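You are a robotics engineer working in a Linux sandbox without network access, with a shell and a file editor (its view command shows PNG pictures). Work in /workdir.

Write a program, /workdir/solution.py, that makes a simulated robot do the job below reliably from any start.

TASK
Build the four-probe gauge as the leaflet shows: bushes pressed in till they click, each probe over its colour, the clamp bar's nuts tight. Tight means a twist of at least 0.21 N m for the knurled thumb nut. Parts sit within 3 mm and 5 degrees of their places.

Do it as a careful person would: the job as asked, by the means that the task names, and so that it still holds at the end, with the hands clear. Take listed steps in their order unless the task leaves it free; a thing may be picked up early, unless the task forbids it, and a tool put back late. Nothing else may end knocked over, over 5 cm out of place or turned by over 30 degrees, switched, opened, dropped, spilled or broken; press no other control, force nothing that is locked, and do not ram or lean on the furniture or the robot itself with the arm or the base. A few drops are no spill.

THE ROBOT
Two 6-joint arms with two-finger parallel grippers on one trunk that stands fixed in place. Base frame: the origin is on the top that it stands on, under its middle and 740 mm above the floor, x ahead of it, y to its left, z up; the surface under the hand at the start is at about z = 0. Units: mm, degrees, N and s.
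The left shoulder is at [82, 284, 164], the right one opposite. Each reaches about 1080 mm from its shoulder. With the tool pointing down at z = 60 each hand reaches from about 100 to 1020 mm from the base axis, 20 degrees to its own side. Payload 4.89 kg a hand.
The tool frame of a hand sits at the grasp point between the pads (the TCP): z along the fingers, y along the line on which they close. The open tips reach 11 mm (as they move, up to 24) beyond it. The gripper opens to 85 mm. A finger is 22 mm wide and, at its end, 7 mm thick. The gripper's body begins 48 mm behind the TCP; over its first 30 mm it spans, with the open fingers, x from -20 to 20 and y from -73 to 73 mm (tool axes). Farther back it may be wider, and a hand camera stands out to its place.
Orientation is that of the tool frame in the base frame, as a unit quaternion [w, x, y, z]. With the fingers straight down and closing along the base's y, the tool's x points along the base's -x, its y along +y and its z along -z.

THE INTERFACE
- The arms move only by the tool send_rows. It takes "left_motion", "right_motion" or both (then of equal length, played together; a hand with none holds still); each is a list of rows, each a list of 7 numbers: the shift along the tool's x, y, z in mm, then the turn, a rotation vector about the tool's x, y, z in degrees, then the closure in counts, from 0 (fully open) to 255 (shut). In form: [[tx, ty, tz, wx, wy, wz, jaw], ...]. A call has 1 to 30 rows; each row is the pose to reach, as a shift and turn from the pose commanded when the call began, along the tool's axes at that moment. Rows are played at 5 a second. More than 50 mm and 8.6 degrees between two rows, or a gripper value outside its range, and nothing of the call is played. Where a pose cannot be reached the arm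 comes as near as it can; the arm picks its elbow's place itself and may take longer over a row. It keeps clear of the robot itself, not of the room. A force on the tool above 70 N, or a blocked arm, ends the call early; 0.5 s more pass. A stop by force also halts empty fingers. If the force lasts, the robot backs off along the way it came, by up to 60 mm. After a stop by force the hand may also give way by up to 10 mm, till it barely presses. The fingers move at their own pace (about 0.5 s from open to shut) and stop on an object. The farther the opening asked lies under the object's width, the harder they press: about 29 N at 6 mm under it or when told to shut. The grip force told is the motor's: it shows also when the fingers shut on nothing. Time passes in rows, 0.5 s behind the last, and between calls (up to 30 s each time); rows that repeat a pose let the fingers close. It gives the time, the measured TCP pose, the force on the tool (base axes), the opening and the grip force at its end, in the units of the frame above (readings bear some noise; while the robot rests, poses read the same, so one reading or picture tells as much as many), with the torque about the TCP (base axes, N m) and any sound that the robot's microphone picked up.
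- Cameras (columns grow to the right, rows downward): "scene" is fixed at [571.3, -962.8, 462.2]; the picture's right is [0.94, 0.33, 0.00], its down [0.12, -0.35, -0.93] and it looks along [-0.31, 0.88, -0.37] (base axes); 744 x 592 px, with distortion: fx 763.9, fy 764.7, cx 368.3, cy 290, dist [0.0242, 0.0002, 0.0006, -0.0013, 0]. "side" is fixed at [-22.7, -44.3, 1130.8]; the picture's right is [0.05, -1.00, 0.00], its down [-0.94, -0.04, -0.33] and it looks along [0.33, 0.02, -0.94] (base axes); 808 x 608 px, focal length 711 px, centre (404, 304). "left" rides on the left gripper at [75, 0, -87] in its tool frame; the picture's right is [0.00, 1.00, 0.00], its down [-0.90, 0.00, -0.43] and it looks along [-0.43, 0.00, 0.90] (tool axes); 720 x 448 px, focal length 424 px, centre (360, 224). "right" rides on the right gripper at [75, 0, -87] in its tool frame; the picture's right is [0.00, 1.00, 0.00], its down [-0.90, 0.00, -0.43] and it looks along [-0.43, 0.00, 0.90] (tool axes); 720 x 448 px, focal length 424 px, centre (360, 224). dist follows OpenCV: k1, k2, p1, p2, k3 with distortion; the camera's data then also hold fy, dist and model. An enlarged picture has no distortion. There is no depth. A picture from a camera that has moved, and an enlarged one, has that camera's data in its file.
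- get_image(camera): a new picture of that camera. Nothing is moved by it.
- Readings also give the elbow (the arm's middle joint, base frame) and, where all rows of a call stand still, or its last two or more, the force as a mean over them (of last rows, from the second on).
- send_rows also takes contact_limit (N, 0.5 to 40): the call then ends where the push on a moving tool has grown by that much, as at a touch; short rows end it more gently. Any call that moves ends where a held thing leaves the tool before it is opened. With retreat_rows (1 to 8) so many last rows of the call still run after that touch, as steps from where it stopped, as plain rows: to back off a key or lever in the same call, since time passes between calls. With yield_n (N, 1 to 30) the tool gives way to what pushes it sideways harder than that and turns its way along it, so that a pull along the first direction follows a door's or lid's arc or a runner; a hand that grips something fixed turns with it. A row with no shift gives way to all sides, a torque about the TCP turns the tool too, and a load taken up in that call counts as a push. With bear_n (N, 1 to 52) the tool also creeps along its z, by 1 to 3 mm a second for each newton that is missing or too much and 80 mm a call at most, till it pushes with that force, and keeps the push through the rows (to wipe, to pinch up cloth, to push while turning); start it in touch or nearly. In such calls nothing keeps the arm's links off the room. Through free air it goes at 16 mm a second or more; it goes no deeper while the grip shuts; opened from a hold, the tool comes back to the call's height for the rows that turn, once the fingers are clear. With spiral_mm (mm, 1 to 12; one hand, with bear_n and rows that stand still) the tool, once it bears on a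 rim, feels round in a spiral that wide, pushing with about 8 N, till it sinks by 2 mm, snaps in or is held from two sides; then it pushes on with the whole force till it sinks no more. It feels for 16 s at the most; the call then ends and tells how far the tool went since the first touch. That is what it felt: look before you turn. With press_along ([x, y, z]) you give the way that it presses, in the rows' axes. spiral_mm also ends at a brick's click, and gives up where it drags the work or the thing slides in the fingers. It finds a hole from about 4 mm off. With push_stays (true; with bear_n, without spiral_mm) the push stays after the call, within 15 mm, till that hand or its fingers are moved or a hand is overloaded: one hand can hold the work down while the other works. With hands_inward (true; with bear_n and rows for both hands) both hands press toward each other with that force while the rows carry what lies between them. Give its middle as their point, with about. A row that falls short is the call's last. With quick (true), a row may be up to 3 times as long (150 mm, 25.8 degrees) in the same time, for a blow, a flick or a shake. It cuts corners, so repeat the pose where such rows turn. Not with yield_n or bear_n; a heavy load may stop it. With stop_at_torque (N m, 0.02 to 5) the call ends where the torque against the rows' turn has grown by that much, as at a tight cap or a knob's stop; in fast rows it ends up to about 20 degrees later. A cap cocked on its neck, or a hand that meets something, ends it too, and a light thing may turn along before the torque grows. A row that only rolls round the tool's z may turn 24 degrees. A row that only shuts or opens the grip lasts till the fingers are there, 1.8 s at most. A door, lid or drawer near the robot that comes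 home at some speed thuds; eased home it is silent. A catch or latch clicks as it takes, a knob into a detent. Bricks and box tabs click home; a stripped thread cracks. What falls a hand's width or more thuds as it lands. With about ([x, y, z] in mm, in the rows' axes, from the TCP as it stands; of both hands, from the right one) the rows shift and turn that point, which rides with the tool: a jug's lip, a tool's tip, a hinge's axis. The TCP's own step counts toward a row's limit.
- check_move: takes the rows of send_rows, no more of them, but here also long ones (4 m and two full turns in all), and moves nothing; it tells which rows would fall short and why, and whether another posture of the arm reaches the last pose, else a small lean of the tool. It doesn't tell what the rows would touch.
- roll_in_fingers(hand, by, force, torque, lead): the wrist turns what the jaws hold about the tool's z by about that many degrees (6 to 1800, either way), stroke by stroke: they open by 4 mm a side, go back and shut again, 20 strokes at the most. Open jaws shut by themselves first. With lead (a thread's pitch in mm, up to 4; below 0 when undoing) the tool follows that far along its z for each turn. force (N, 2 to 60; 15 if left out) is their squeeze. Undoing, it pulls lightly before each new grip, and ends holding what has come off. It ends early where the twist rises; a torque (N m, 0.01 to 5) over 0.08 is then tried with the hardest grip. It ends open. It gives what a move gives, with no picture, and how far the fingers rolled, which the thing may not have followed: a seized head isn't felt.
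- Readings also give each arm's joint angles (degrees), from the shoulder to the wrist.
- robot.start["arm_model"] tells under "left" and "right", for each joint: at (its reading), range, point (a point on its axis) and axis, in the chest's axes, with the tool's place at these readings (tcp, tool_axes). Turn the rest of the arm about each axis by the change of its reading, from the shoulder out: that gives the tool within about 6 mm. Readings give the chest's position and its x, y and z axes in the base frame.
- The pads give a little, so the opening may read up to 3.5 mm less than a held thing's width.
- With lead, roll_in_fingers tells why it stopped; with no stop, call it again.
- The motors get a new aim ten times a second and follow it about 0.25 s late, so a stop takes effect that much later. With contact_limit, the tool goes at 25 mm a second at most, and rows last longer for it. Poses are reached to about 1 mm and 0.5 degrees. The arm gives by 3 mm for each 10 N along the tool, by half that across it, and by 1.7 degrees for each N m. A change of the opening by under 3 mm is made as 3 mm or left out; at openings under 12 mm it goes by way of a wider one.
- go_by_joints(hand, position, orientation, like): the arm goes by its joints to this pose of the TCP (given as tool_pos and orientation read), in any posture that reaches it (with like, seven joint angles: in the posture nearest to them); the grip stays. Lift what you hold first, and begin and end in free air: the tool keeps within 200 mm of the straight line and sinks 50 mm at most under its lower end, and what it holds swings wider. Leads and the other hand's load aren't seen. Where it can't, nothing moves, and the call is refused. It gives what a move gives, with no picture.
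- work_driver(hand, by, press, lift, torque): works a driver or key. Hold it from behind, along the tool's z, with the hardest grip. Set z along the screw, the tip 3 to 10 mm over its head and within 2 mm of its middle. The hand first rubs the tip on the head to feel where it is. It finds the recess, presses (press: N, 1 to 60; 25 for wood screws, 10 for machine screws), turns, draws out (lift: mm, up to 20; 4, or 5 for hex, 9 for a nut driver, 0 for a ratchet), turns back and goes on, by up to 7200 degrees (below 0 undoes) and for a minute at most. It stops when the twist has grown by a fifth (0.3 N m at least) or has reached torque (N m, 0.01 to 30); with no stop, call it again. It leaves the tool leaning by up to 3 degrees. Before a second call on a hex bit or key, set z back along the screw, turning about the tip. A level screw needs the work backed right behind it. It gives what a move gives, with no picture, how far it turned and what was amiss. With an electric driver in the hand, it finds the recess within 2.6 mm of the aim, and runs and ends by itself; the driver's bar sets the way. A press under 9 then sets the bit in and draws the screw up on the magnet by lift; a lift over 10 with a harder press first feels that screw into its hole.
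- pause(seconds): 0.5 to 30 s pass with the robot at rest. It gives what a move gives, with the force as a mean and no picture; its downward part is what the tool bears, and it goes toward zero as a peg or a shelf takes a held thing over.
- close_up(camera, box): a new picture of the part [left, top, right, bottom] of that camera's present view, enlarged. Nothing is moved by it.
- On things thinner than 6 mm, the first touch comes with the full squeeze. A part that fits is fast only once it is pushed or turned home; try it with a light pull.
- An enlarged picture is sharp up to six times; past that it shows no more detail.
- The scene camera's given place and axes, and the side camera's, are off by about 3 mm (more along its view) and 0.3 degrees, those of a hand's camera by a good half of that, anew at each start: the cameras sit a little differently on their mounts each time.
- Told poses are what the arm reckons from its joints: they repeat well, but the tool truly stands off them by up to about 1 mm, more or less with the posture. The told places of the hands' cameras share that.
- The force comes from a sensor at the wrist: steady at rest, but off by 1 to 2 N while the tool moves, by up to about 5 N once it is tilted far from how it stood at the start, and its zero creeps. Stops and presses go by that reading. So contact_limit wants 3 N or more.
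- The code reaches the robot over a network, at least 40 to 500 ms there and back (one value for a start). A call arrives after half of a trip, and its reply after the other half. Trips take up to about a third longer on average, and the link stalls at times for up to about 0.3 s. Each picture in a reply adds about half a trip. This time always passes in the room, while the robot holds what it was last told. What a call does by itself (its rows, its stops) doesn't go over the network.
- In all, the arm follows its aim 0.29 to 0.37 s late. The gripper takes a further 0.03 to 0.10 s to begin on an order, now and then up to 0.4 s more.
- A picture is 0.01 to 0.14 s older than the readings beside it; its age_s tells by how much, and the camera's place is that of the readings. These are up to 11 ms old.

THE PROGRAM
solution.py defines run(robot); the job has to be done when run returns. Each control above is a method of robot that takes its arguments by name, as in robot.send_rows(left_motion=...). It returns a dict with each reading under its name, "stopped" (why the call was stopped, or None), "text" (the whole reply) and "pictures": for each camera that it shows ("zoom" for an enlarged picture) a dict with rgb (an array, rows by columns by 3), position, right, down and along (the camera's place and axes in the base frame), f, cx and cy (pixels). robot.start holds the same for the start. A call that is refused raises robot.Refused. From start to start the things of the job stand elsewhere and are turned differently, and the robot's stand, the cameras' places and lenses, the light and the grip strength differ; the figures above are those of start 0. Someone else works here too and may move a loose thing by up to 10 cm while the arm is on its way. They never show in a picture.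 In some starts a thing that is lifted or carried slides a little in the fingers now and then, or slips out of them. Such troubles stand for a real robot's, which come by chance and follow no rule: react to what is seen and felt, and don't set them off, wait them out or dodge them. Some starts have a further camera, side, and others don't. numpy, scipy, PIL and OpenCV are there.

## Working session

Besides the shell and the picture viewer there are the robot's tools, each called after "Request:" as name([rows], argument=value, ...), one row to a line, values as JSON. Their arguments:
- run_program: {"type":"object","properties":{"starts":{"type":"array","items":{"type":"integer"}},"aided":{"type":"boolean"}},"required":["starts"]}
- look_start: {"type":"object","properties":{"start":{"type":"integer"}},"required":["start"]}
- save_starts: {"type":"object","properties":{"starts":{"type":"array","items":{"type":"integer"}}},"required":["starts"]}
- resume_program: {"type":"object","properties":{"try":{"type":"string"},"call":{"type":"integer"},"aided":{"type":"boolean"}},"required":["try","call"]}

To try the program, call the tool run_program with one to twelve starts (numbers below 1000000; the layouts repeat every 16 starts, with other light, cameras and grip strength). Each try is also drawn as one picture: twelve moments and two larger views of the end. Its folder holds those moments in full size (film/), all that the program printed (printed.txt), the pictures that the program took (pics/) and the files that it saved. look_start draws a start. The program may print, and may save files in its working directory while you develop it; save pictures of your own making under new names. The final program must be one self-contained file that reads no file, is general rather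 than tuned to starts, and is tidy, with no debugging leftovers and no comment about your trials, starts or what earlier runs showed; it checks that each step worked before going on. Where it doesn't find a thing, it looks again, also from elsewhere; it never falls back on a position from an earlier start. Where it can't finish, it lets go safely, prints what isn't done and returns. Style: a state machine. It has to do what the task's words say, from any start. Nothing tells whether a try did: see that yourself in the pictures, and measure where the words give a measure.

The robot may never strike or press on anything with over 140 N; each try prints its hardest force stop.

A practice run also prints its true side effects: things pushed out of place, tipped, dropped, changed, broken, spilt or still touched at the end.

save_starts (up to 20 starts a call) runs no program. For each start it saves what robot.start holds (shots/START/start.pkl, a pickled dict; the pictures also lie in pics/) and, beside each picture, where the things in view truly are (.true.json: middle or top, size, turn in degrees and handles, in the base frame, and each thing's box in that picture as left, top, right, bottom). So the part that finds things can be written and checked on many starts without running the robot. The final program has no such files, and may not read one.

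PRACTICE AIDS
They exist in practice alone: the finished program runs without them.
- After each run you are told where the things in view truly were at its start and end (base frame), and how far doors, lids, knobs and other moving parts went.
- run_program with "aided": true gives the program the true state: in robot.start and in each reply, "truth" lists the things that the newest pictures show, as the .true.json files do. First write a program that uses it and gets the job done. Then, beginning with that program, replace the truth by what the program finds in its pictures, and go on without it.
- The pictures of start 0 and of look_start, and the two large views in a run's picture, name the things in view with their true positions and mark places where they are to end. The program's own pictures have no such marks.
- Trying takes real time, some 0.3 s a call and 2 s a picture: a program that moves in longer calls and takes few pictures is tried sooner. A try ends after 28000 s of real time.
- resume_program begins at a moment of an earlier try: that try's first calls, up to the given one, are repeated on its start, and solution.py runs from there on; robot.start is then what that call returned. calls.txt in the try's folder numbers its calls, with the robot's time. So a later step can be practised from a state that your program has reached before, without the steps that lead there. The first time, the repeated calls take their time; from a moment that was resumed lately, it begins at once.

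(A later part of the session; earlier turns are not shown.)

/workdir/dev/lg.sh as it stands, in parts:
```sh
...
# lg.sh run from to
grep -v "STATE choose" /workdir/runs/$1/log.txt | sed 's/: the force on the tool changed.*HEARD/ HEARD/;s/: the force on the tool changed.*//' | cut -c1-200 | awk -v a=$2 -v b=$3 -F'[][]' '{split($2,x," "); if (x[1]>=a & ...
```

Request:
run_program(starts=[8,9,10,11], aided=true)

```text
start 8: the program ran to its end; ended at 1530 s after 579 calls; force stops 1, the hardest at 70 N; side effects: none; picture: runs/016_start8/film.png
truly, at the start (base frame, mm): gauge frame middle [347.0, -24.0, 67.0], turned -178.0 degrees; red gauge probe middle [447.0, 235.0, 15.0], turned -1.0 degrees; yellow gauge probe middle [413.0, 301.0, 48.0], turned -90.0 degrees; green gauge probe middle [292.0, 141.0, 15.0], turned 176.0 degrees; blue gauge probe middle [413.0, 253.0, 45.0], turned -90.0 degrees; red clamp bar middle [399.0, -302.0, 37.0], turned -89.0 degrees; brass guide bush middle [351.0, 309.0, 21.0], turned -38.0 degrees; brass guide bush middle [259.0, 272.0, 10.0], turned 68.0 degrees; brass guide bush middle [376.0, 262.0, 21.0], turned -13.0 degrees; brass guide bush middle [258.0, 199.0, 10.0], turned 91.0 degrees; knurled thumb nut middle [340.0, -425.0, 16.0], turned 174.0 degrees; knurled thumb nut middle [340.0, -191.0, 16.0], turned 142.0 degrees; leaflet middle [603.0, -68.0, 133.0], turned -94.0 degrees; bush board middle [368.0, 229.0, 17.0], turned -90.0 degrees; clamp bar board middle [354.0, -303.0, 10.0], turned -89.0 degrees
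truly, at the end (base frame, mm): gauge frame middle [346.0, -25.0, 67.0], turned -177.0 degrees; red gauge probe middle [406.0, -23.0, 68.0], turned 97.0 degrees; yellow gauge probe middle [366.0, -24.0, 59.0], turned 149.0 degrees; green gauge probe middle [326.0, -26.0, 65.0], turned -18.0 degrees; blue gauge probe middle [286.0, -28.0, 62.0], turned -129.0 degrees; red clamp bar middle [346.0, -25.0, 129.0], turned 3.0 degrees; brass guide bush middle [326.0, -26.0, 69.0], turned -137.0 degrees; brass guide bush middle [366.0, -24.0, 69.0], turned -55.0 degrees; brass guide bush middle [406.0, -22.0, 69.0], turned -53.0 degrees; brass guide bush middle [286.0, -28.0, 69.0], turned 110.0 degrees; knurled thumb nut middle [448.0, -20.0, 127.0], turned -145.0 degrees; knurled thumb nut middle [244.0, -30.0, 127.0], turned 102.0 degrees; white wiping cloth middle [304.0, -723.0, 18.0], its own corners [[345.0, -807.0, 1.0], [268.0, -770.0, 1.0], [257.0, -723.0, 1.0], [340.0, -593.0, 1.0]], 30% lying open; orange wiping cloth middle [65.0, -696.0, 15.0], its own corners [[21.0, -817.0, 10.0], [59.0, -739.0, 1.0], [130.0, -593.0, 1.0], [160.0, -715.0, 1.0]], 32% lying open; clamp bar board middle [354.0, -303.0, 10.0], turned -89.0 degrees
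pick: the left arm fell short (stopped in row 8 (left hand): the held thing left the tool; the commanded pose is now the measured one)
the gauge is built
calls 579, setbacks 1, real 1614s

start 9: the program ran to its end; ended at 1578 s after 620 calls; force stops 0; side effects: none; picture: runs/016_start9/film.png
truly, at the start (base frame, mm): gauge frame middle [276.0, -29.0, 67.0], turned -18.0 degrees; red gauge probe middle [224.0, 183.0, 12.0], turned -80.0 degrees; yellow gauge probe middle [363.0, 251.0, 48.0], turned -90.0 degrees; green gauge probe middle [418.0, 109.0, 11.0], turned 150.0 degrees; blue gauge probe middle [363.0, 203.0, 45.0], turned -90.0 degrees; red clamp bar middle [353.0, -351.0, 37.0], turned -88.0 degrees; brass guide bush middle [320.0, 207.0, 21.0], turned -171.0 degrees; brass guide bush middle [312.0, 95.0, 21.0], turned -2.0 degrees; brass guide bush middle [241.0, 146.0, 21.0], turned -170.0 degrees; brass guide bush middle [248.0, 105.0, 21.0], turned -78.0 degrees; knurled thumb nut middle [285.0, -271.0, 16.0], turned -21.0 degrees; knurled thumb nut middle [301.0, -439.0, 16.0], turned -144.0 degrees; leaflet middle [564.0, -89.0, 133.0], turned -88.0 degrees; bush board middle [318.0, 179.0, 17.0], turned -90.0 degrees
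truly, at the end (base frame, mm): gauge frame middle [276.0, -30.0, 67.0], turned -18.0 degrees; red gauge probe middle [219.0, -11.0, 68.0], turned -77.0 degrees; yellow gauge probe middle [257.0, -24.0, 59.0], turned -53.0 degrees; green gauge probe middle [295.0, -35.0, 65.0], turned -156.0 degrees; blue gauge probe middle [333.0, -48.0, 62.0], turned -64.0 degrees; red clamp bar middle [275.0, -30.0, 129.0], turned -18.0 degrees; brass guide bush middle [257.0, -24.0, 69.0], turned -159.0 degrees; brass guide bush middle [333.0, -48.0, 69.0], turned 110.0 degrees; brass guide bush middle [219.0, -12.0, 69.0], turned 178.0 degrees; brass guide bush middle [295.0, -36.0, 69.0], turned -97.0 degrees; knurled thumb nut middle [373.0, -60.0, 127.0], turned -36.0 degrees; knurled thumb nut middle [179.0, 1.0, 127.0], turned -111.0 degrees; white wiping cloth middle [254.0, -773.0, 18.0], its own corners [[295.0, -857.0, 1.0], [218.0, -820.0, 1.0], [207.0, -773.0, 1.0], [290.0, -643.0, 1.0]], 30% lying open; clamp bar board middle [308.0, -353.0, 10.0], turned -88.0 degrees
pick: the bush is not where it was
pick: the fingers find no room at the bush
lay_out: the left arm fell short (stopped in row 7 (left hand): the held thing left the tool; the commanded pose is now the measured one)
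the gauge is built
calls 620, setbacks 3, real 1674s

start 10: the program ran to its end; ended at 1472 s after 567 calls; force stops 0; side effects: none; picture: runs/016_start10/film.png
truly, at the start (base frame, mm): gauge frame middle [264.0, -2.0, 67.0], turned -177.0 degrees; red gauge probe middle [337.0, 358.0, 7.0], turned 9.0 degrees; yellow gauge probe middle [351.0, 256.0, 48.0], turned -85.0 degrees; green gauge probe middle [457.0, 271.0, 7.0], turned -130.0 degrees; blue gauge probe middle [355.0, 209.0, 45.0], turned -85.0 degrees; red clamp bar middle [361.0, -350.0, 37.0], turned -85.0 degrees; brass guide bush middle [307.0, 161.0, 21.0], turned -118.0 degrees; brass guide bush middle [211.0, 93.0, 9.0], turned -126.0 degrees; brass guide bush middle [394.0, 164.0, 21.0], turned 10.0 degrees; brass guide bush middle [231.0, 334.0, 13.0], turned 83.0 degrees; knurled thumb nut middle [282.0, -442.0, 16.0], turned -174.0 degrees; knurled thumb nut middle [409.0, -275.0, 11.0], turned -155.0 degrees; leaflet middle [571.0, -106.0, 133.0], turned -94.0 degrees; bush board middle [313.0, 181.0, 17.0], turned -85.0 degrees
truly, at the end (base frame, mm): gauge frame middle [264.0, -3.0, 67.0], turned -177.0 degrees; red gauge probe middle [323.0, 0.0, 68.0], turned -40.0 degrees; yellow gauge probe middle [284.0, -2.0, 59.0], turned -166.0 degrees; green gauge probe middle [244.0, -4.0, 65.0], turned -121.0 degrees; blue gauge probe middle [204.0, -7.0, 62.0], turned 179.0 degrees; red clamp bar middle [264.0, -3.0, 129.0], turned 3.0 degrees; brass guide bush middle [284.0, -2.0, 69.0], turned -165.0 degrees; brass guide bush middle [204.0, -7.0, 69.0], turned -130.0 degrees; brass guide bush middle [323.0, 0.0, 69.0], turned -4.0 degrees;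 brass guide bush middle [244.0, -4.0, 69.0], turned -32.0 degrees; knurled thumb nut middle [365.0, 3.0, 127.0], turned 177.0 degrees; knurled thumb nut middle [162.0, -9.0, 127.0], turned -175.0 degrees; white wiping cloth middle [254.0, -773.0, 18.0], its own corners [[295.0, -857.0, 1.0], [218.0, -820.0, 1.0], [207.0, -773.0, 1.0], [290.0, -643.0, 1.0]], 30% lying open; clamp bar board middle [316.0, -354.0, 10.0], turned -85.0 degrees; orange wiping cloth middle [15.0, -746.0, 15.0], its own corners [[-29.0, -867.0, 10.0], [9.0, -789.0, 1.0], [80.0, -643.0, 1.0], [110.0, -765.0, 1.0]], 32% lying open
pick: the bush is not where it was
the gauge is built
calls 567, setbacks 1, real 1554s

start 11: the program ran to its end; ended at 1421 s after 502 calls; force stops 0; side effects: none; picture: runs/016_start11/film.png
truly, at the start (base frame, mm): gauge frame middle [313.0, -71.0, 67.0], turned -90.0 degrees; red gauge probe middle [209.0, 166.0, 7.0], turned 5.0 degrees; yellow gauge probe middle [363.0, 251.0, 48.0], turned -90.0 degrees; green gauge probe middle [330.0, 257.0, 15.0], turned 169.0 degrees; blue gauge probe middle [363.0, 203.0, 45.0], turned -90.0 degrees; red clamp bar middle [342.0, -385.0, 37.0], turned -85.0 degrees; brass guide bush middle [220.0, 301.0, 9.0], turned -1.0 degrees; brass guide bush middle [377.0, 292.0, 13.0], turned -131.0 degrees; brass guide bush middle [323.0, 141.0, 21.0], turned 178.0 degrees; brass guide bush middle [242.0, 131.0, 21.0], turned 95.0 degrees; knurled thumb nut middle [289.0, -401.0, 16.0], turned 36.0 degrees; knurled thumb nut middle [260.0, -482.0, 16.0], turned -102.0 degrees; leaflet middle [539.0, -93.0, 133.0], turned -88.0 degrees; bush board middle [318.0, 179.0, 17.0], turned -90.0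 degrees
truly, at the end (base frame, mm): gauge frame middle [312.0, -71.0, 67.0], turned -90.0 degrees; red gauge probe middle [312.0, -11.0, 68.0], turned -4.0 degrees; yellow gauge probe middle [312.0, -51.0, 59.0], turned -59.0 degrees; green gauge probe middle [312.0, -91.0, 65.0], turned -29.0 degrees; blue gauge probe middle [312.0, -132.0, 62.0], turned -125.0 degrees; red clamp bar middle [312.0, -71.0, 129.0], turned 90.0 degrees; brass guide bush middle [312.0, -131.0, 69.0], turned 126.0 degrees; brass guide bush middle [312.0, -11.0, 69.0], turned -124.0 degrees; brass guide bush middle [312.0, -91.0, 69.0], turned 106.0 degrees; brass guide bush middle [312.0, -51.0, 69.0], turned 32.0 degrees; knurled thumb nut middle [312.0, -173.0, 127.0], turned -38.0 degrees; knurled thumb nut middle [311.0, 31.0, 127.0], turned -102.0 degrees; white wiping cloth middle [254.0, -773.0, 18.0], its own corners [[295.0, -857.0, 1.0], [218.0, -820.0, 1.0], [207.0, -773.0, 1.0], [290.0, -643.0, 1.0]], 30% lying open; clamp bar board middle [298.0, -389.0, 10.0], turned -85.0 degrees; orange wiping cloth middle [15.0, -746.0, 15.0], its own corners [[-29.0, -867.0, 10.0], [9.0, -789.0, 1.0], [80.0, -643.0, 1.0], [110.0, -765.0, 1.0]], 32% lying open
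the gauge is built
calls 502, setbacks 0, real 1521s
```

```bash
cd /workdir; for s in 8 9 10 11; do echo == $s; grep "HEARD\|TROUBLE\|!!!" runs/016_start$s/log.txt | sed 's/: the force on the tool changed.*HEARD/ HEARD/' | cut -c1-230; grep -n "STOP" runs/016_start$s/log.txt | grep -v "changed by as much\|twist at the wrist" | cut -c1-330; done
```

```text
== 8
[ 106   219s]     send_rows left {'contact_limit': 34.0} [287.9, -27.3, 105.0] F [1.1, -0.2, 1.2] gap 0.0 33.0 STOP stopped in row 22 (left hand) HEARD snap
[ 164   324s]     send_rows left {'contact_limit': 34.0} [366.5, -23.3, 105.0] F [1.2, -0.1, 1.4] gap 0.0 31.2 STOP stopped in row 21 (left hand) HEARD snap
[ 180   358s]     send_rows left {} [373.9, 262.3, 194.9] F [0.5, 0.5, 0.1] gap 14.0 0.9 STOP stopped in row 8 (left hand): the held thing left the tool; the commanded pose is now the measured one HEARD thud
[ 180   358s] TROUBLE the left arm fell short (stopped in row 8 (left hand): the held thing left the tool; the commanded pose is now the measured one)
[ 239   464s]     send_rows left {'contact_limit': 34.0} [406.5, -21.3, 104.8] F [1.1, -0.2, 1.6] gap 0.0 31.1 STOP stopped in row 22 (left hand) HEARD snap
[ 274   524s]     send_rows left {'contact_limit': 34.0} [326.8, -24.5, 105.0] F [0.9, -0.7, 1.5] gap 0.0 33.2 STOP stopped in row 21 (left hand) HEARD snap
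116:[ 180   358s]     send_rows left {} [373.9, 262.3, 194.9] F [0.5, 0.5, 0.1] gap 14.0 0.9 STOP stopped in row 8 (left hand): the held thing left the tool; the commanded pose is now the measured one HEARD thud
280:[ 428   827s]     send_rows left {} [448.1, 234.6, 26.5] F [0.9, -0.5, 1.1] gap 62.0 23.7 STOP stopped in row 1 (left hand): the force on the tool passed its limit at 70 N (the readings are from after the stop); the commanded pose is now the mea 
== 9
[  84   178s]     send_rows left {'contact_limit': 34.0} [257.7, -22.9, 105.0] F [0.1, -0.3, 1.4] gap 0.0 22.0 STOP stopped in row 22 (left hand) HEARD snap
[ 116   240s]     send_rows left {'contact_limit': 34.0} [219.8, -10.9, 105.0] F [0.5, -0.1, 1.3] gap 0.0 19.0 STOP stopped in row 22 (left hand) HEARD snap
[ 127   261s] TROUBLE the bush is not where it was
[ 187   368s]     send_rows left {'contact_limit': 34.0} [295.5, -35.7, 105.0] F [-0.1, 0.1, 1.5] gap 0.0 20.1 STOP stopped in row 23 (left hand) HEARD snap
[ 195   380s] TROUBLE the fingers find no room at the bush
[ 277   534s]     send_rows left {'contact_limit': 34.0} [333.5, -47.3, 104.7] F [0.2, -0.3, 1.9] gap 0.0 20.2 STOP stopped in row 23 (left hand) HEARD snap
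[ 439   843s]     send_rows left {} [501.9, 322.7, 92.7] F [0.6, -0.2, 0.6] gap 60.1 0.1 STOP stopped in row 7 (left hand): the held thing left the tool; the commanded pose is now the measured one HEARD thud
[ 439   843s] TROUBLE the left arm fell short (stopped in row 7 (left hand): the held thing left the tool; the commanded pose is now the measured one)
293:[ 439   843s]     send_rows left {} [501.9, 322.7, 92.7] F [0.6, -0.2, 0.6] gap 60.1 0.1 STOP stopped in row 7 (left hand): the held thing left the tool; the commanded pose is now the measured one HEARD thud
== 10
[  76   177s] TROUBLE the bush is not where it was
[ 159   317s]     send_rows left {'contact_limit': 34.0} [243.4, -2.8, 104.8] F [0.2, -0.4, 1.4] gap 0.0 30.6 STOP stopped in row 22 (left hand) HEARD snap
[ 191   373s]     send_rows left {'contact_limit': 34.0} [283.1, -0.8, 104.9] F [-0.1, -0.4, 2.2] gap 0.0 33.1 STOP stopped in row 22 (left hand) HEARD snap
[ 230   445s]     send_rows left {'contact_limit': 34.0} [204.1, -5.4, 104.8] F [0.0, -0.3, 1.8] gap 0.0 32.9 STOP stopped in row 21 (left hand) HEARD snap
[ 268   504s]     send_rows left {'contact_limit': 34.0} [322.3, 0.9, 104.8] F [-0.4, 0.2, 2.2] gap 0.0 32.3 STOP stopped in row 23 (left hand) HEARD snap
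== 11
[  82   179s]     send_rows left {'contact_limit': 34.0} [312.5, -51.0, 104.7] F [-0.1, 0.8, 1.8] gap 0.0 23.8 STOP stopped in row 22 (left hand) HEARD snap
[ 120   242s]     send_rows left {'contact_limit': 34.0} [313.2, -90.9, 104.9] F [-0.2, 0.2, 1.3] gap 0.0 22.7 STOP stopped in row 24 (left hand) HEARD snap
[ 173   351s]     send_rows left {'contact_limit': 34.0} [313.4, -130.6, 104.8] F [0.0, -0.2, 1.3] gap 0.0 19.6 STOP stopped in row 24 (left hand) HEARD snap
[ 211   419s]     send_rows left {'contact_limit': 34.0} [312.8, -12.2, 104.7] F [-0.1, 0.3, 1.4] gap 0.0 20.2 STOP stopped in row 24 (left hand) HEARD snap
```

```bash
cd /workdir && ls runs | tail -20 && wc -l src/*.py && cat dev/lg.sh && dev/lg.sh 016_start8 420 432
```

```text
009_start8
009_start9
011_start0
011_start1
011_start2
011_start4
012_start2
013_start0
013_start2
013_start3
013_start4
014_start2
015_start1
015_start5
015_start6
015_start7
016_start10
016_start11
016_start8
016_start9
  199 src/a_geometry.py
  168 src/b_arm.py
  153 src/c_models.py
  436 src/d_vision.py
  184 src/e_motion.py
  252 src/f_plan.py
  516 src/g_job.py
 1908 total
#!/bin/bash
# lg.sh run from to
grep -v "STATE choose" /workdir/runs/$1/log.txt | sed 's/: the force on the tool changed.*HEARD/ HEARD/;s/: the force on the tool changed.*//' | cut -c1-200 | awk -v a=$2 -v b=$3 -F'[][]' '{split($2,x," "); if (x[1]>=a && x[1]<=b) print}'
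[ 422   811s]       fit refit q 0.74 moved [-1.  -0.1 -0.2] 0.1deg bush board [367.6 229.   -2.6] tilt 0 (err [-0.4  0.  -2.6] true tilt 0)
[ 422   812s]       part 0.88 red probe [447.3 213.4  15.5] tilt 83 (err [ 0.2  0.2 -2.3] true tilt 83)
[ 422   812s]       part 0.89 red probe [447.3 213.4  15.5] tilt 83 (err [ 0.2  0.2 -2.3] true tilt 83)
[ 422   812s] STATE pick red probe at -60 mm
[ 422   814s]       grasp 2.4s left cost 8.5 direct False w 63.2 open 76.2 tilt 0 lean 83 camside True at [  0.   -21.82   8.89] tcp [447.19 235.22  24.36]
[ 425   822s]       fit pick q 0.89 moved [0.3 0.2 0.4] 1.3deg red probe [447.6 213.6  15.8] tilt 84 (err [ 0.2  0.4 -1.6] true tilt 83)
[ 427   826s]     send_rows left {'contact_limit': 6} [448.3, 234.8, 24.9] F [1.0, 0.3, -0.2] gap 76.4 0.1  
[ 428   827s]     send_rows left {} [448.1, 234.6, 26.5] F [0.9, -0.5, 1.1] gap 62.0 23.7 STOP stopped in row 1 (left hand): the force on the tool passed its limit at 70 N (the readings are from after
[ 429   830s]     send_rows left {'contact_limit': 25} [447.5, 234.9, 66.4] F [0.7, 0.1, -0.8] gap 62.0 32.4  
[ 430   833s] STATE lay_out red probe at -60 mm
```

```bash
cd /workdir && cat src/g_job.py
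```

```text
# --------------------------------------------------------------------------------------------
# The job
# --------------------------------------------------------------------------------------------

PRESS_FORCES, NUT_TORQUE = (34.0, 40.0), 0.30
MOST_SETBACKS, MOST_SETBACKS_PER_SLOT = 30, 9
# Where a part is tried when it lands on the rim: slacks along and across the camera's line of sight.
SEARCH_PATTERN = np.array([(0, 0), (1, 0), (-1, 0), (0, 1), (0, -1), (2, 0), (-2, 0), (3, 0), (-3, 0)])


class Bench:
    """What is known to be where."""

    def __init__(self):
        self.fixtures, self.loose, self.slots = {}, [], []

    @property
    def frame(self):
        return self.fixtures[FRAME]

    def seated(self, slot):
        return Thing(slot.shape, lifted(self.frame.pose @ slot.seat, -slot.sunk))

    def fitted(self, but=None):
        return [self.seated(slot) for slot in self.slots if slot.filled and slot is not but]

    def fixed_solids(self, but=None):
        solids = solids_of(thing for thing in self.fixtures.values() if thing is not but)
        leaflet = self.fixtures.get(LEAFLET)
        if not leaflet:
            solids.append(block(0, 400, -1500, 1500, -200, 0).moved(shift(390, 0, 0) @ turn(Y, -62)))
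        elif leaflet is not but:
            solids.append(block(-232, 232, 0, 312, -120, 9).moved(leaflet.pose @ LEAFLET_FACE))
        return solids + solids_of(self.fitted(but))

    def solids(self, but=None):
        """Everything on the table but one thing, or but the part in one slot."""
        return self.fixed_solids(but) + solids_of(thing for thing in self.loose if thing is not but)

    def refit(self, thing, views, doubt=ON_TABLE, reaches=(4, 2, 1.2), least=0.4):
        """Corrects the pose of a large thing if it still lies about there; tells whether it does."""
        trial = Thing(thing.shape, thing.pose)
        if fit(trial, views, self.solids(thing), doubt, reaches, 0.3) < least:
            return False
        thing.pose = trial.pose
        return True


class State(enum.Enum):
    WITHDRAW = enum.auto()
    SURVEY = enum.auto()
    CALIBRATE = enum.auto()
    LIST_PARTS = enum.auto()
    CHOOSE = enum.auto()
    EXAMINE = enum.auto()
    PICK = enum.auto()
    LAY_OUT = enum.auto()
    INSERT = enum.auto()
    CONFIRM = enum.auto()
    PRESS = enum.auto()
    INSPECT = enum.auto()
    TIGHTEN = enum.auto()
    RECOVER = enum.auto()
    FINISH = enum.auto()


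class Job:
    """Each state is a method that does its step, checks it and gives the next state."""

    def __init__(self, robot):
        self.body, self.bench = Body(robot), Bench()
        self.planner = Planner(self.body, self.bench)
        self.views, self.calibrated, self.inspected = [], False, False
        self.slot = self.part = self.grip = None
        self.setbacks = self.vain_surveys = self.lay_outs = 0

    def run(self, state=State.WITHDRAW):
        while state:
            try:
                state = getattr(self, state.name.lower())()
            except Trouble as trouble:
                print(f"{state.name.lower()}: {trouble}")
                self.setbacks += 1
                if self.slot:
                    self.slot.setbacks += 1
                if state is State.FINISH:
                    return
                spent = self.setbacks > MOST_SETBACKS or self.slot and self.slot.setbacks > MOST_SETBACKS_PER_SLOT
                state = State.FINISH if spent else State.RECOVER

    # ----- helpers

    def open_slots(self, shape=None):
        """The empty slots of the step that is due; with a shape, those for that part."""
        due = next(slot for slot in self.bench.slots if not slot.done).shape.name.split()[-1]
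        return [slot for slot in self.bench.slots
                if not slot.filled and slot.shape.name.endswith(due) and shape in (None, slot.shape)]

    def holder(self):
        return next((arm for arm in self.body.arms if arm.load), None)

    def check_grip(self, arm):
        if not -4.0 < arm.opening - self.grip.width < 2.0 or arm.squeeze < 6:
            name, arm.load = arm.load.shape.name, None
            raise Trouble(f"the {name} is not in the fingers")

    def look_round(self, points, solids, count, height=None, distance=0.0, arms=None):
        """Pictures of some points from different sides."""
        for arm in arms or self.body.nearest_first(points.mean(0)):
            poses = self.planner.viewpoints(arm, points, solids, count, distance)
            if len(poses) == count:
                views = []
                for pose in poses:
                    self.body.travel(arm, pose, self.bench.solids(), None if arm.load else FULL_OPENING)
                    views.append(self.body.look(arm, points.mean(0), height))
                return views
        raise Trouble("no hand can get a view of the place")

    def follow_frame(self, views):
        if not self.bench.refit(self.bench.frame, views, (2, 2, 0.3, 0, 0, 1), least=0.3):
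            raise Trouble("the frame is not where it was")

    def measure_load(self, arm):
        """Finds how the held part sits in the fingers: about as it was taken, unless it has slid."""
        body, solids = self.body, self.bench.solids()
        taken, shape = self.grip.load.moved(arm.pose), arm.load.shape
        if shape is BAR:
            views, doubt = [body.look(arm, at_load=True)], np.array([0.3, 1, 0.7, 2, 0.3, 0.5])
            slides = [shift(0, y, z) for y in (0, -5, 5) for z in (0, -5)]
        else:
            tip = taken.at + shape.tip * taken.axis
            windows = [((taken.at + tip) / 2, shape.top - shape.tip + 40)]
            windows += [(taken.at, 42), (tip, 42)] * (shape.kind == "probe")
            views = [body.look(arm, target, height, True) for target, height in windows]
            doubt = np.array([0.6, 0.3, 0.6, 0.4, 2, 0])
            slides = [shift(x, 0, z) for x, z in ((0, 0), (4, 0), (-4, 0), (0, 4), (0, -4), (0, -8))]
            slides += [turn(Y, tilt) for tilt in (-24, -16, -8, 8, 16, 24)]
        seen = Thing(shape, taken.pose)
        agreement = fit(seen, views, solids, doubt, (2.5, 1.2, 0.8), 0.01)
        if agreement < 0.5 or np.any(np.greater(gap_between(taken.pose, seen.pose), (1.5, 4))):
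            for slide in slides:
                slid = Thing(shape, taken.pose @ slide)
                score = fit(slid, views, solids, 3 * doubt, (3, 1.5, 0.8), 0.01)
                score -= 0.012 * np.linalg.norm(slid.at - taken.at)
                if score > max(agreement, 0.35):
                    agreement, seen = score, slid
                    self.grip.load = slid.moved(inverse(arm.pose))
        arm.load = (seen if agreement > 0.3 else taken).moved(inverse(arm.pose))

    def on_stud(self, arm):
        """Whether the stud holds the nut in the fingers from two sides."""
        start, held = lifted(arm.commanded, 0.7), True
        for sign in (1, -1):
            self.body.glide(arm, [start])
            held = held and self.body.creep(arm, shift(*3.6 * sign * self.bench.frame.pose[:3, 0]) @ start, 0.3, 4)
        self.body.glide(arm, [start])
        return held

    def let_go(self, arm):
        self.body.set_jaw(arm, self.grip.width + RELEASE)
        arm.load = None
        self.body.glide(arm, [lifted(arm.commanded, 20)], 8)
        self.body.rise(arm)

    def depth_in(self, slot, views):
        """How far below its seat the pictures show a slot's part; None if it is not in the slot."""
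        seat, solids, results = self.bench.frame.pose @ slot.seat, self.bench.solids(slot), []
        for depth in np.arange(slot.travel, -1, -3.75):
            thing = Thing(slot.shape, lifted(seat, -depth))
            agreement = fit(thing, views, solids, (1, 1, 3, 2, 2, 0), (3, 1.5, 1), 0.3)
            *aside, depth = seat[:3, 3] - thing.at
            if (agreement > 0.4 and np.abs(aside).max() < 2.2 and -2.4 < depth < slot.travel + 2.8
                    and angle_between(thing.axis, Z) < 8):
                results.append((agreement, depth))
        return max(results)[1] if results else None

    def look_into(self, slot):
        """Looks at a slot, if need be from more sides, and gives the depth of its part or None."""
        bench, views = self.bench, []
        arms = sorted(self.body.arms, key=lambda arm: -gap_between(arm.pose, self.body.parking(arm))[0])
        for count in (1, 2):
            views += self.look_round(bench.seated(slot).skin[::3], bench.solids(slot), count,
                                     None if slot.shape is BAR else 150, arms=arms)
            self.follow_frame(views)
            depth = self.depth_in(slot, views)
            if depth is not None:
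                return depth
        return None

    # ----- states

    def withdraw(self):
        """The hands start under the shelf, so they first come straight back."""
        for arm in self.body.arms:
            x, y, z = arm.pose[:3, 3]
            self.body.glide(arm, line_between(arm.commanded, shift(min(x, 350), y, min(z, 300)) @ FINGERS_DOWN, 20))
        return State.SURVEY

    def survey(self):
        """Pictures the whole table and finds the large things on it."""
        body, bench = self.body, self.bench
        self.views = []
        for arm in sorted(body.arms, key=lambda arm: gap_between(arm.pose, body.parking(arm))[0], reverse=True):
            lanes = (330, 170, 20) if arm.side > 0 else (-430, -270, -110)
            poses = [shift(365, y, 250) @ FINGERS_DOWN for y in lanes]
            poses += [shift(280, y, 240) @ FINGERS_DOWN @ turn(Y, 17) for y in lanes[::-1]]
            for pose in poses:
                if self.vain_surveys:
                    aside = shift(*body.chance.uniform(-60, 60, 2), 0) @ pose @ turn(Z, body.chance.uniform(-90, 90))
                    pose = aside if body.leeway(arm, aside[None], FULL_OPENING, bench.solids())[0] > 3 else pose
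                body.travel(arm, raised(pose, FULL_OPENING, arm.load), bench.solids(), None if arm.load else FULL_OPENING)
                self.views.append(body.look(arm))
            if arm.white is None:
                arm.white = table_white(self.views[-len(poses):])
        self.vain_surveys += 1
        bench.loose = []
        for shape in (FRAME, BUSH_BOARD, BAR_BOARD, LEAFLET):
            old = bench.fixtures.get(shape)
            if old and bench.refit(old, self.views):
                continue
            new = find_fixture(shape, self.views, solids_of(thing for thing in bench.fixtures.values() if thing is not old))
            if new and old and new.pose[:3, 0] @ old.pose[:3, 0] < 0 and shape is FRAME:
                new.pose = new.pose @ turn(Z, 180)
            if new:
                bench.fixtures[shape] = new
            elif not old and (shape is FRAME or self.vain_surveys < 3):
                raise Trouble(f"the {shape.name} is not in the pictures")
        return State.LIST_PARTS if self.calibrated else State.CALIBRATE

    def calibrate(self):
        """Looks at the frame from all round: that tells how the cameras sit, and the probes' colours."""
        bench = self.bench
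        for arm in self.body.arms[::-1]:
            views = []
            for side in (-15, 15):
                under_beam = carry(bench.frame.pose, [(x, side, 30) for x in HOLES])
                views += self.look_round(under_beam, bench.solids(), 2, distance=290, arms=[arm])
            self.views += views
            mount, frame = arm.mount, Thing(FRAME, bench.frame.pose)
            if fit(frame, views, bench.solids(bench.frame), ON_TABLE, (6, 3, 1.5, 1), 0.3, (2, 2, 2.5, 0.2, 0.2, 0.2)) < 0.45:
                arm.mount = mount
                raise Trouble("the frame does not fit the pictures")
            bench.frame.pose = frame.pose
        colours = read_patches(bench.frame, self.views, bench.solids())
        if not colours:
            raise Trouble("the colours on the frame cannot be read")
        bench.slots, self.calibrated = slots_for(colours), True
        for thing in bench.fixtures.values():
            bench.refit(thing, self.views)
        return State.LIST_PARTS

    def list_parts(self):
        """Finds the parts that are still to be fitted."""
        bench, holder = self.bench, self.holder()
        wanted = [slot.shape for slot in bench.slots if not slot.filled]
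        if holder:
            wanted.remove(holder.load.shape)
        if BAR in wanted:
            wanted.remove(BAR)
            bench.loose = list(filter(None, [find_fixture(BAR, self.views, bench.solids())]))
        bench.loose += find_parts(wanted, self.views, bench.solids())
        self.views = []
        for slot, part in itertools.product(bench.slots, list(bench.loose)):
            if (part.shape is slot.shape and not slot.filled and part.axis[2] > 0.98
                    and np.linalg.norm(part.at - bench.seated(slot).at) < 4):
                slot.filled = True
                bench.loose.remove(part)
        return State.CHOOSE

    def choose(self):
        """Decides what comes next, in the leaflet's order."""
        bench = self.bench
        if self.holder():
            return State.INSERT if self.grip.direct else State.LAY_OUT
        self.slot = next((slot for slot in bench.slots if slot.filled and not slot.done), None)
        if self.slot:
            return State.CONFIRM
        if all(slot.done for slot in bench.slots):
            return State.FINISH
        slots = self.open_slots()
        if slots[0].shape is BAR and not self.inspected:
            return State.INSPECT
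        parts = [part for part in bench.loose if any(part.shape is slot.shape for slot in slots)]
        self.slot = slots[0]
        if not parts:
            tried = [slot for slot in slots if slot.tried]
            if not tried:
                raise Trouble(f"no {slots[0].shape.name} is in the pictures")
            self.slot = min(tried, key=lambda slot: slot.setbacks)
            return State.CONFIRM
        self.vain_surveys, unrest = 0, sum(slot.setbacks for slot in slots)
        self.part = max(parts, key=lambda part: clearance(bench.solids(part), part.at[None] + 8 * Z)
                        + 0.3 * part.at[2] + 15 * unrest * self.body.chance.random())
        self.slot = self.open_slots(self.part.shape)[0]
        return State.EXAMINE

    def examine(self):
        """Measures the chosen part and all that is near it from close by."""
        bench, part = self.bench, self.part
        if part.shape is BAR:
            views = self.look_round(part.skin[::9], bench.solids(part), 2)
            if not bench.refit(part, views, (5, 5, 2, 2, 2, 3)):
                raise Trouble("the clamp bar is not where it was")
            return State.PICK
        head = part.solids[0].skin()
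        views = self.look_round(head, bench.solids(part), 3, 130)
        for thing in bench.fixtures.values():
            if clearance(thing.solids, head, enough=60) < 50:
                bench.refit(thing, views, (1, 1, 0.5, 0, 0, 0.3), (2, 1.2))
        near = [other for other in bench.loose if other is not part and other.shape is not BAR
                and np.linalg.norm(other.at - part.at) < 65]
        for thing in [part] + near + [part] * bool(near):
            reach = 40 if thing is part else 12
            found = find_parts([thing.shape], views, bench.solids(thing), thing.at[:2] + [[-reach], [reach]], [thing])
            if found:
                thing.pose = found[0].pose
            elif thing is part:
                raise Trouble(f"the {part.shape.name} is not where it was")
        return State.PICK

    def pick(self):
        body, bench, part = self.body, self.bench, self.part
        self.grip = grip = self.planner.grasp(part, self.open_slots(part.shape), 0.7 * self.slot.setbacks)
        if not grip:
            raise Trouble(f"the fingers find no room at the {part.shape.name}")
        arm = grip.arm
        body.travel(arm, grip.hover, bench.solids(), grip.opening)
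        view = body.look(arm, part.at, None if part.shape is BAR else 100)
        seen = Thing(part.shape, part.pose)
        if (fit(seen, [view], bench.solids(part), (0.7, 0.7, 0.7, 1, 1, 0), (4, 2, 1), 0.01) < 0.3
                or np.linalg.norm(seen.at - part.at) > 3):
            raise Trouble(f"the {part.shape.name} is not where it was")
        goal = shift(*(seen.at - part.at) * (1, 1, 0)) @ grip.pose
        back = shift(*unit(grip.hover[:3, 3] - grip.pose[:3, 3]) * 24) @ goal
        body.glide(arm, [back], 10)
        if body.creep(arm, goal, 1.5, 6):
            if gap_between(arm.pose, goal)[0] > 3:
                raise Trouble(f"the fingers met something beside the {part.shape.name}")
            body.glide(arm, [lifted(arm.commanded, 1.0)])
        body.set_jaw(arm, grip.width - 8)
        arm.load = self.planner.as_held(seen, arm.pose)
        grip.load = arm.load = arm.load.moved(shift(*(grip.load.at - arm.load.at) * Y))
        self.check_grip(arm)
        bench.loose.remove(part)
        if body.creep(arm, lifted(arm.commanded, 40), 4, 25):
            raise Trouble(f"the {part.shape.name} does not come up freely")
        body.rise(arm)
        self.check_grip(arm)
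        return State.INSERT if grip.direct else State.LAY_OUT

    def lay_out(self):
        """Puts the held part down where it can be taken in a better way."""
        body, bench, arm = self.body, self.bench, self.holder()
        rest = self.planner.lay_out(arm, arm.load, self.grip.width, bench.solids())
        if not rest:
            raise Trouble(f"there is no free place for the {arm.load.shape.name}")
        body.travel(arm, lifted(rest.pose, 20), bench.solids())
        self.check_grip(arm)
        body.creep(arm, rest.pose, 1.5, 5)
        self.part = arm.load.moved(arm.pose)
        bench.loose.append(self.part)
        self.let_go(arm)
        self.lay_outs += 1
        if self.lay_outs > 2:
            raise Trouble(f"the {self.part.shape.name} has been laid out again and again")
        return State.EXAMINE

    def insert(self):
        """Brings the held part over its slot, measures both and lowers it in."""
        body, bench, arm = self.body, self.bench, self.holder()
        slots, plan = self.open_slots(arm.load.shape), None

        def tool_at(height, aside=(0, 0)):
            pose = lifted(bench.frame.pose @ plan.seat @ inverse(arm.load.pose), height)
            across = unit(pose[:3, 1] * (1, 1, 0))
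            return shift(*aside[0] * np.cross(across, Z) + aside[1] * across) @ pose

        for _ in range(3):
            plan = self.planner.placement(arm, arm.load, self.grip.width, slots, bench.solids())
            if not plan:
                self.grip.direct = False
                return State.LAY_OUT
            self.slot, slots = plan.slot, [plan.slot]
            above = raised(tool_at(plan.slot.stroke + 14), arm.opening, arm.load)
            if np.all(np.less(gap_between(arm.commanded, above), (6, 5))) and self.views:
                break
            body.travel(arm, above, bench.solids())
            self.check_grip(arm)
            self.views = [body.look(arm, bench.seated(plan.slot).at)]
            self.follow_frame(self.views)
            self.measure_load(arm)
        views, self.views, stroke = self.views, [], plan.slot.stroke
        entered, plan.slot.tried = min(7.0, stroke / 2, stroke - plan.drop - 2.5), True
        # Where a probe binds it is let go to slide in by itself, since a push would prise its bush loose.
        push = 4 if plan.slot.shape in PROBES.values() else 10
        body.heard()
        for aside in SEARCH_PATTERN * plan.slot.slack:
            body.glide(arm, [tool_at(stroke + 10)], 15)
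            self.check_grip(arm)
            self.follow_frame(views + [body.look(arm, bench.seated(plan.slot).at)])
            self.measure_load(arm)
            body.glide(arm, [tool_at(stroke + 4, aside)], 5, 2)
            touched = body.creep(arm, tool_at(max(stroke - 12, plan.drop - 2), aside), 1.0, 7)
            if not touched and stroke - 12 > plan.drop:
                body.creep(arm, tool_at(plan.drop - 0.5, aside), 1.5, push)
            plan.slot.jammed |= body.heard("pop")
            if (stroke - (arm.pose[2, 3] - tool_at(0)[2, 3]) > entered
                    and (arm.load.shape is not NUT or self.on_stud(arm))):
                break
            body.glide(arm, [lifted(arm.commanded, 6)], 5)
        else:
            self.grip.direct = arm.load.shape is BAR
            raise Trouble(f"the {plan.slot.name} does not go in")
        self.let_go(arm)
        plan.slot.jammed |= body.heard("pop")
        plan.slot.filled, self.lay_outs = True, 0
        return State.CONFIRM

    def confirm(self):
        """Looks whether the part that was let go sits in its slot."""
        slot = self.slot
        depth = self.look_into(slot)
        slot.filled = depth is not None
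        if not slot.filled:
            slot.sunk = 0.0
            raise Trouble(f"the {slot.name} is not in its place")
        slot.sunk = np.clip(depth, 0, slot.sunk)
        if slot.shape is NUT:
            return State.TIGHTEN
        if slot.shape is BUSH or slot.jammed and slot.shape is not BAR:
            return State.PRESS
        slot.done = True
        return State.CHOOSE

    def press(self):
        """Presses a bush home with the shut fingers; if its probe has prised it loose, through that."""
        body, bench, slot = self.body, self.bench, self.slot
        top = carry(bench.frame.pose @ slot.seat, (slot.shape.top - slot.travel) * Z)
        arm, home = self.planner.upright(top, 0, bench.solids(slot))
        body.travel(arm, lifted(home, 7), bench.solids(), 0)
        body.heard()
        for force in PRESS_FORCES:
            body.creep(arm, lifted(home, -18), 1.0, force)
            body.glide(arm, [lifted(home, 7)], 5)
            if body.heard("snap", "click"):
                break
        else:
            body.creep(arm, lifted(home, -4), 0.5, 4)
            if arm.pose[2, 3] > home[2, 3] + 0.7:
                raise Trouble(f"the {slot.name} did not click")
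        slot.sunk, slot.done, slot.jammed = slot.travel, True, False
        body.rise(arm)
        return State.CHOOSE

    def inspect(self):
        """Looks the probes over once more before the bar covers them."""
        bench, self.inspected = self.bench, True
        slots = [slot for slot in bench.slots if slot.shape in PROBES.values()]
        views = self.look_round(np.array([bench.seated(slot).at + 10 * Z for slot in slots]), bench.solids(), 2, 200)
        self.follow_frame(views)
        for slot in slots:
            slot.done = self.depth_in(slot, views) is not None
        return State.CHOOSE

    def tighten(self):
        """Runs a nut down its stud till the twist is reached; one that has jammed is eased first."""
        body, bench, slot, opening = self.body, self.bench, self.slot, 40
        arm, pose = self.planner.upright(bench.seated(slot).at - 3.2 * Z, opening, bench.solids(slot), 60)
        body.travel(arm, lifted(pose, 20), bench.solids(), opening)
        if body.creep(arm, pose, 2.0, 6):
            raise Trouble(f"the fingers met something beside the {slot.name}")
        depth, tight = slot.sunk, False
        if slot.jammed:
            depth += body.roll(arm, -360, 2 * NUT_TORQUE, THREAD_PITCH)[0]
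            body.set_jaw(arm, opening)
        for _ in range(6):
            turns = (slot.travel + 2.5 - depth) / THREAD_PITCH
            if not tight and turns > 0.2:
                advance, tight = body.roll(arm, min(360 * turns, 1800), NUT_TORQUE, THREAD_PITCH)
                depth += advance
                slot.sunk = np.clip(depth, 0, slot.travel)
        body.rise(arm)
        if not tight:
            raise Trouble(f"the {slot.name} did not come tight")
        slot.jammed = depth < slot.travel - 1 and (self.look_into(slot) or 0) < slot.travel - 1
        if slot.jammed:
            raise Trouble(f"the {slot.name} has jammed above the bar")
        slot.sunk, slot.done = slot.travel, True
        return State.CHOOSE

    def recover(self):
        """Frees the hands, keeping a part that is still held, and starts from a fresh look."""
        body = self.body
        for arm in body.arms:
            if arm.load and abs(arm.opening - self.grip.width + 1) > 3:
                arm.load = None
            top = raised(arm.commanded, arm.opening, arm.load)
            if top[2, 3] > arm.commanded[2, 3] + 2:
                if not arm.load and arm.jaw < arm.opening - 3:
                    body.set_jaw(arm, arm.opening + 5)
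                if body.creep(arm, top, 5, 25) and arm.load:
                    self.let_go(arm)
        return State.SURVEY

    def finish(self):
        """Tells what is not done, puts down what is held and takes the hands away."""
        undone = [slot.name for slot in self.bench.slots if not slot.done] if self.bench.slots else ["everything"]
        print("not done: " + ", ".join(undone) if undone else "the gauge is built")
        if self.holder():
            self.lay_out()
        for arm in sorted(self.body.arms, key=lambda arm: arm.pose[2, 3]):
            self.body.park(arm, self.bench.solids())


def run(robot):
    Job(robot).run()
```

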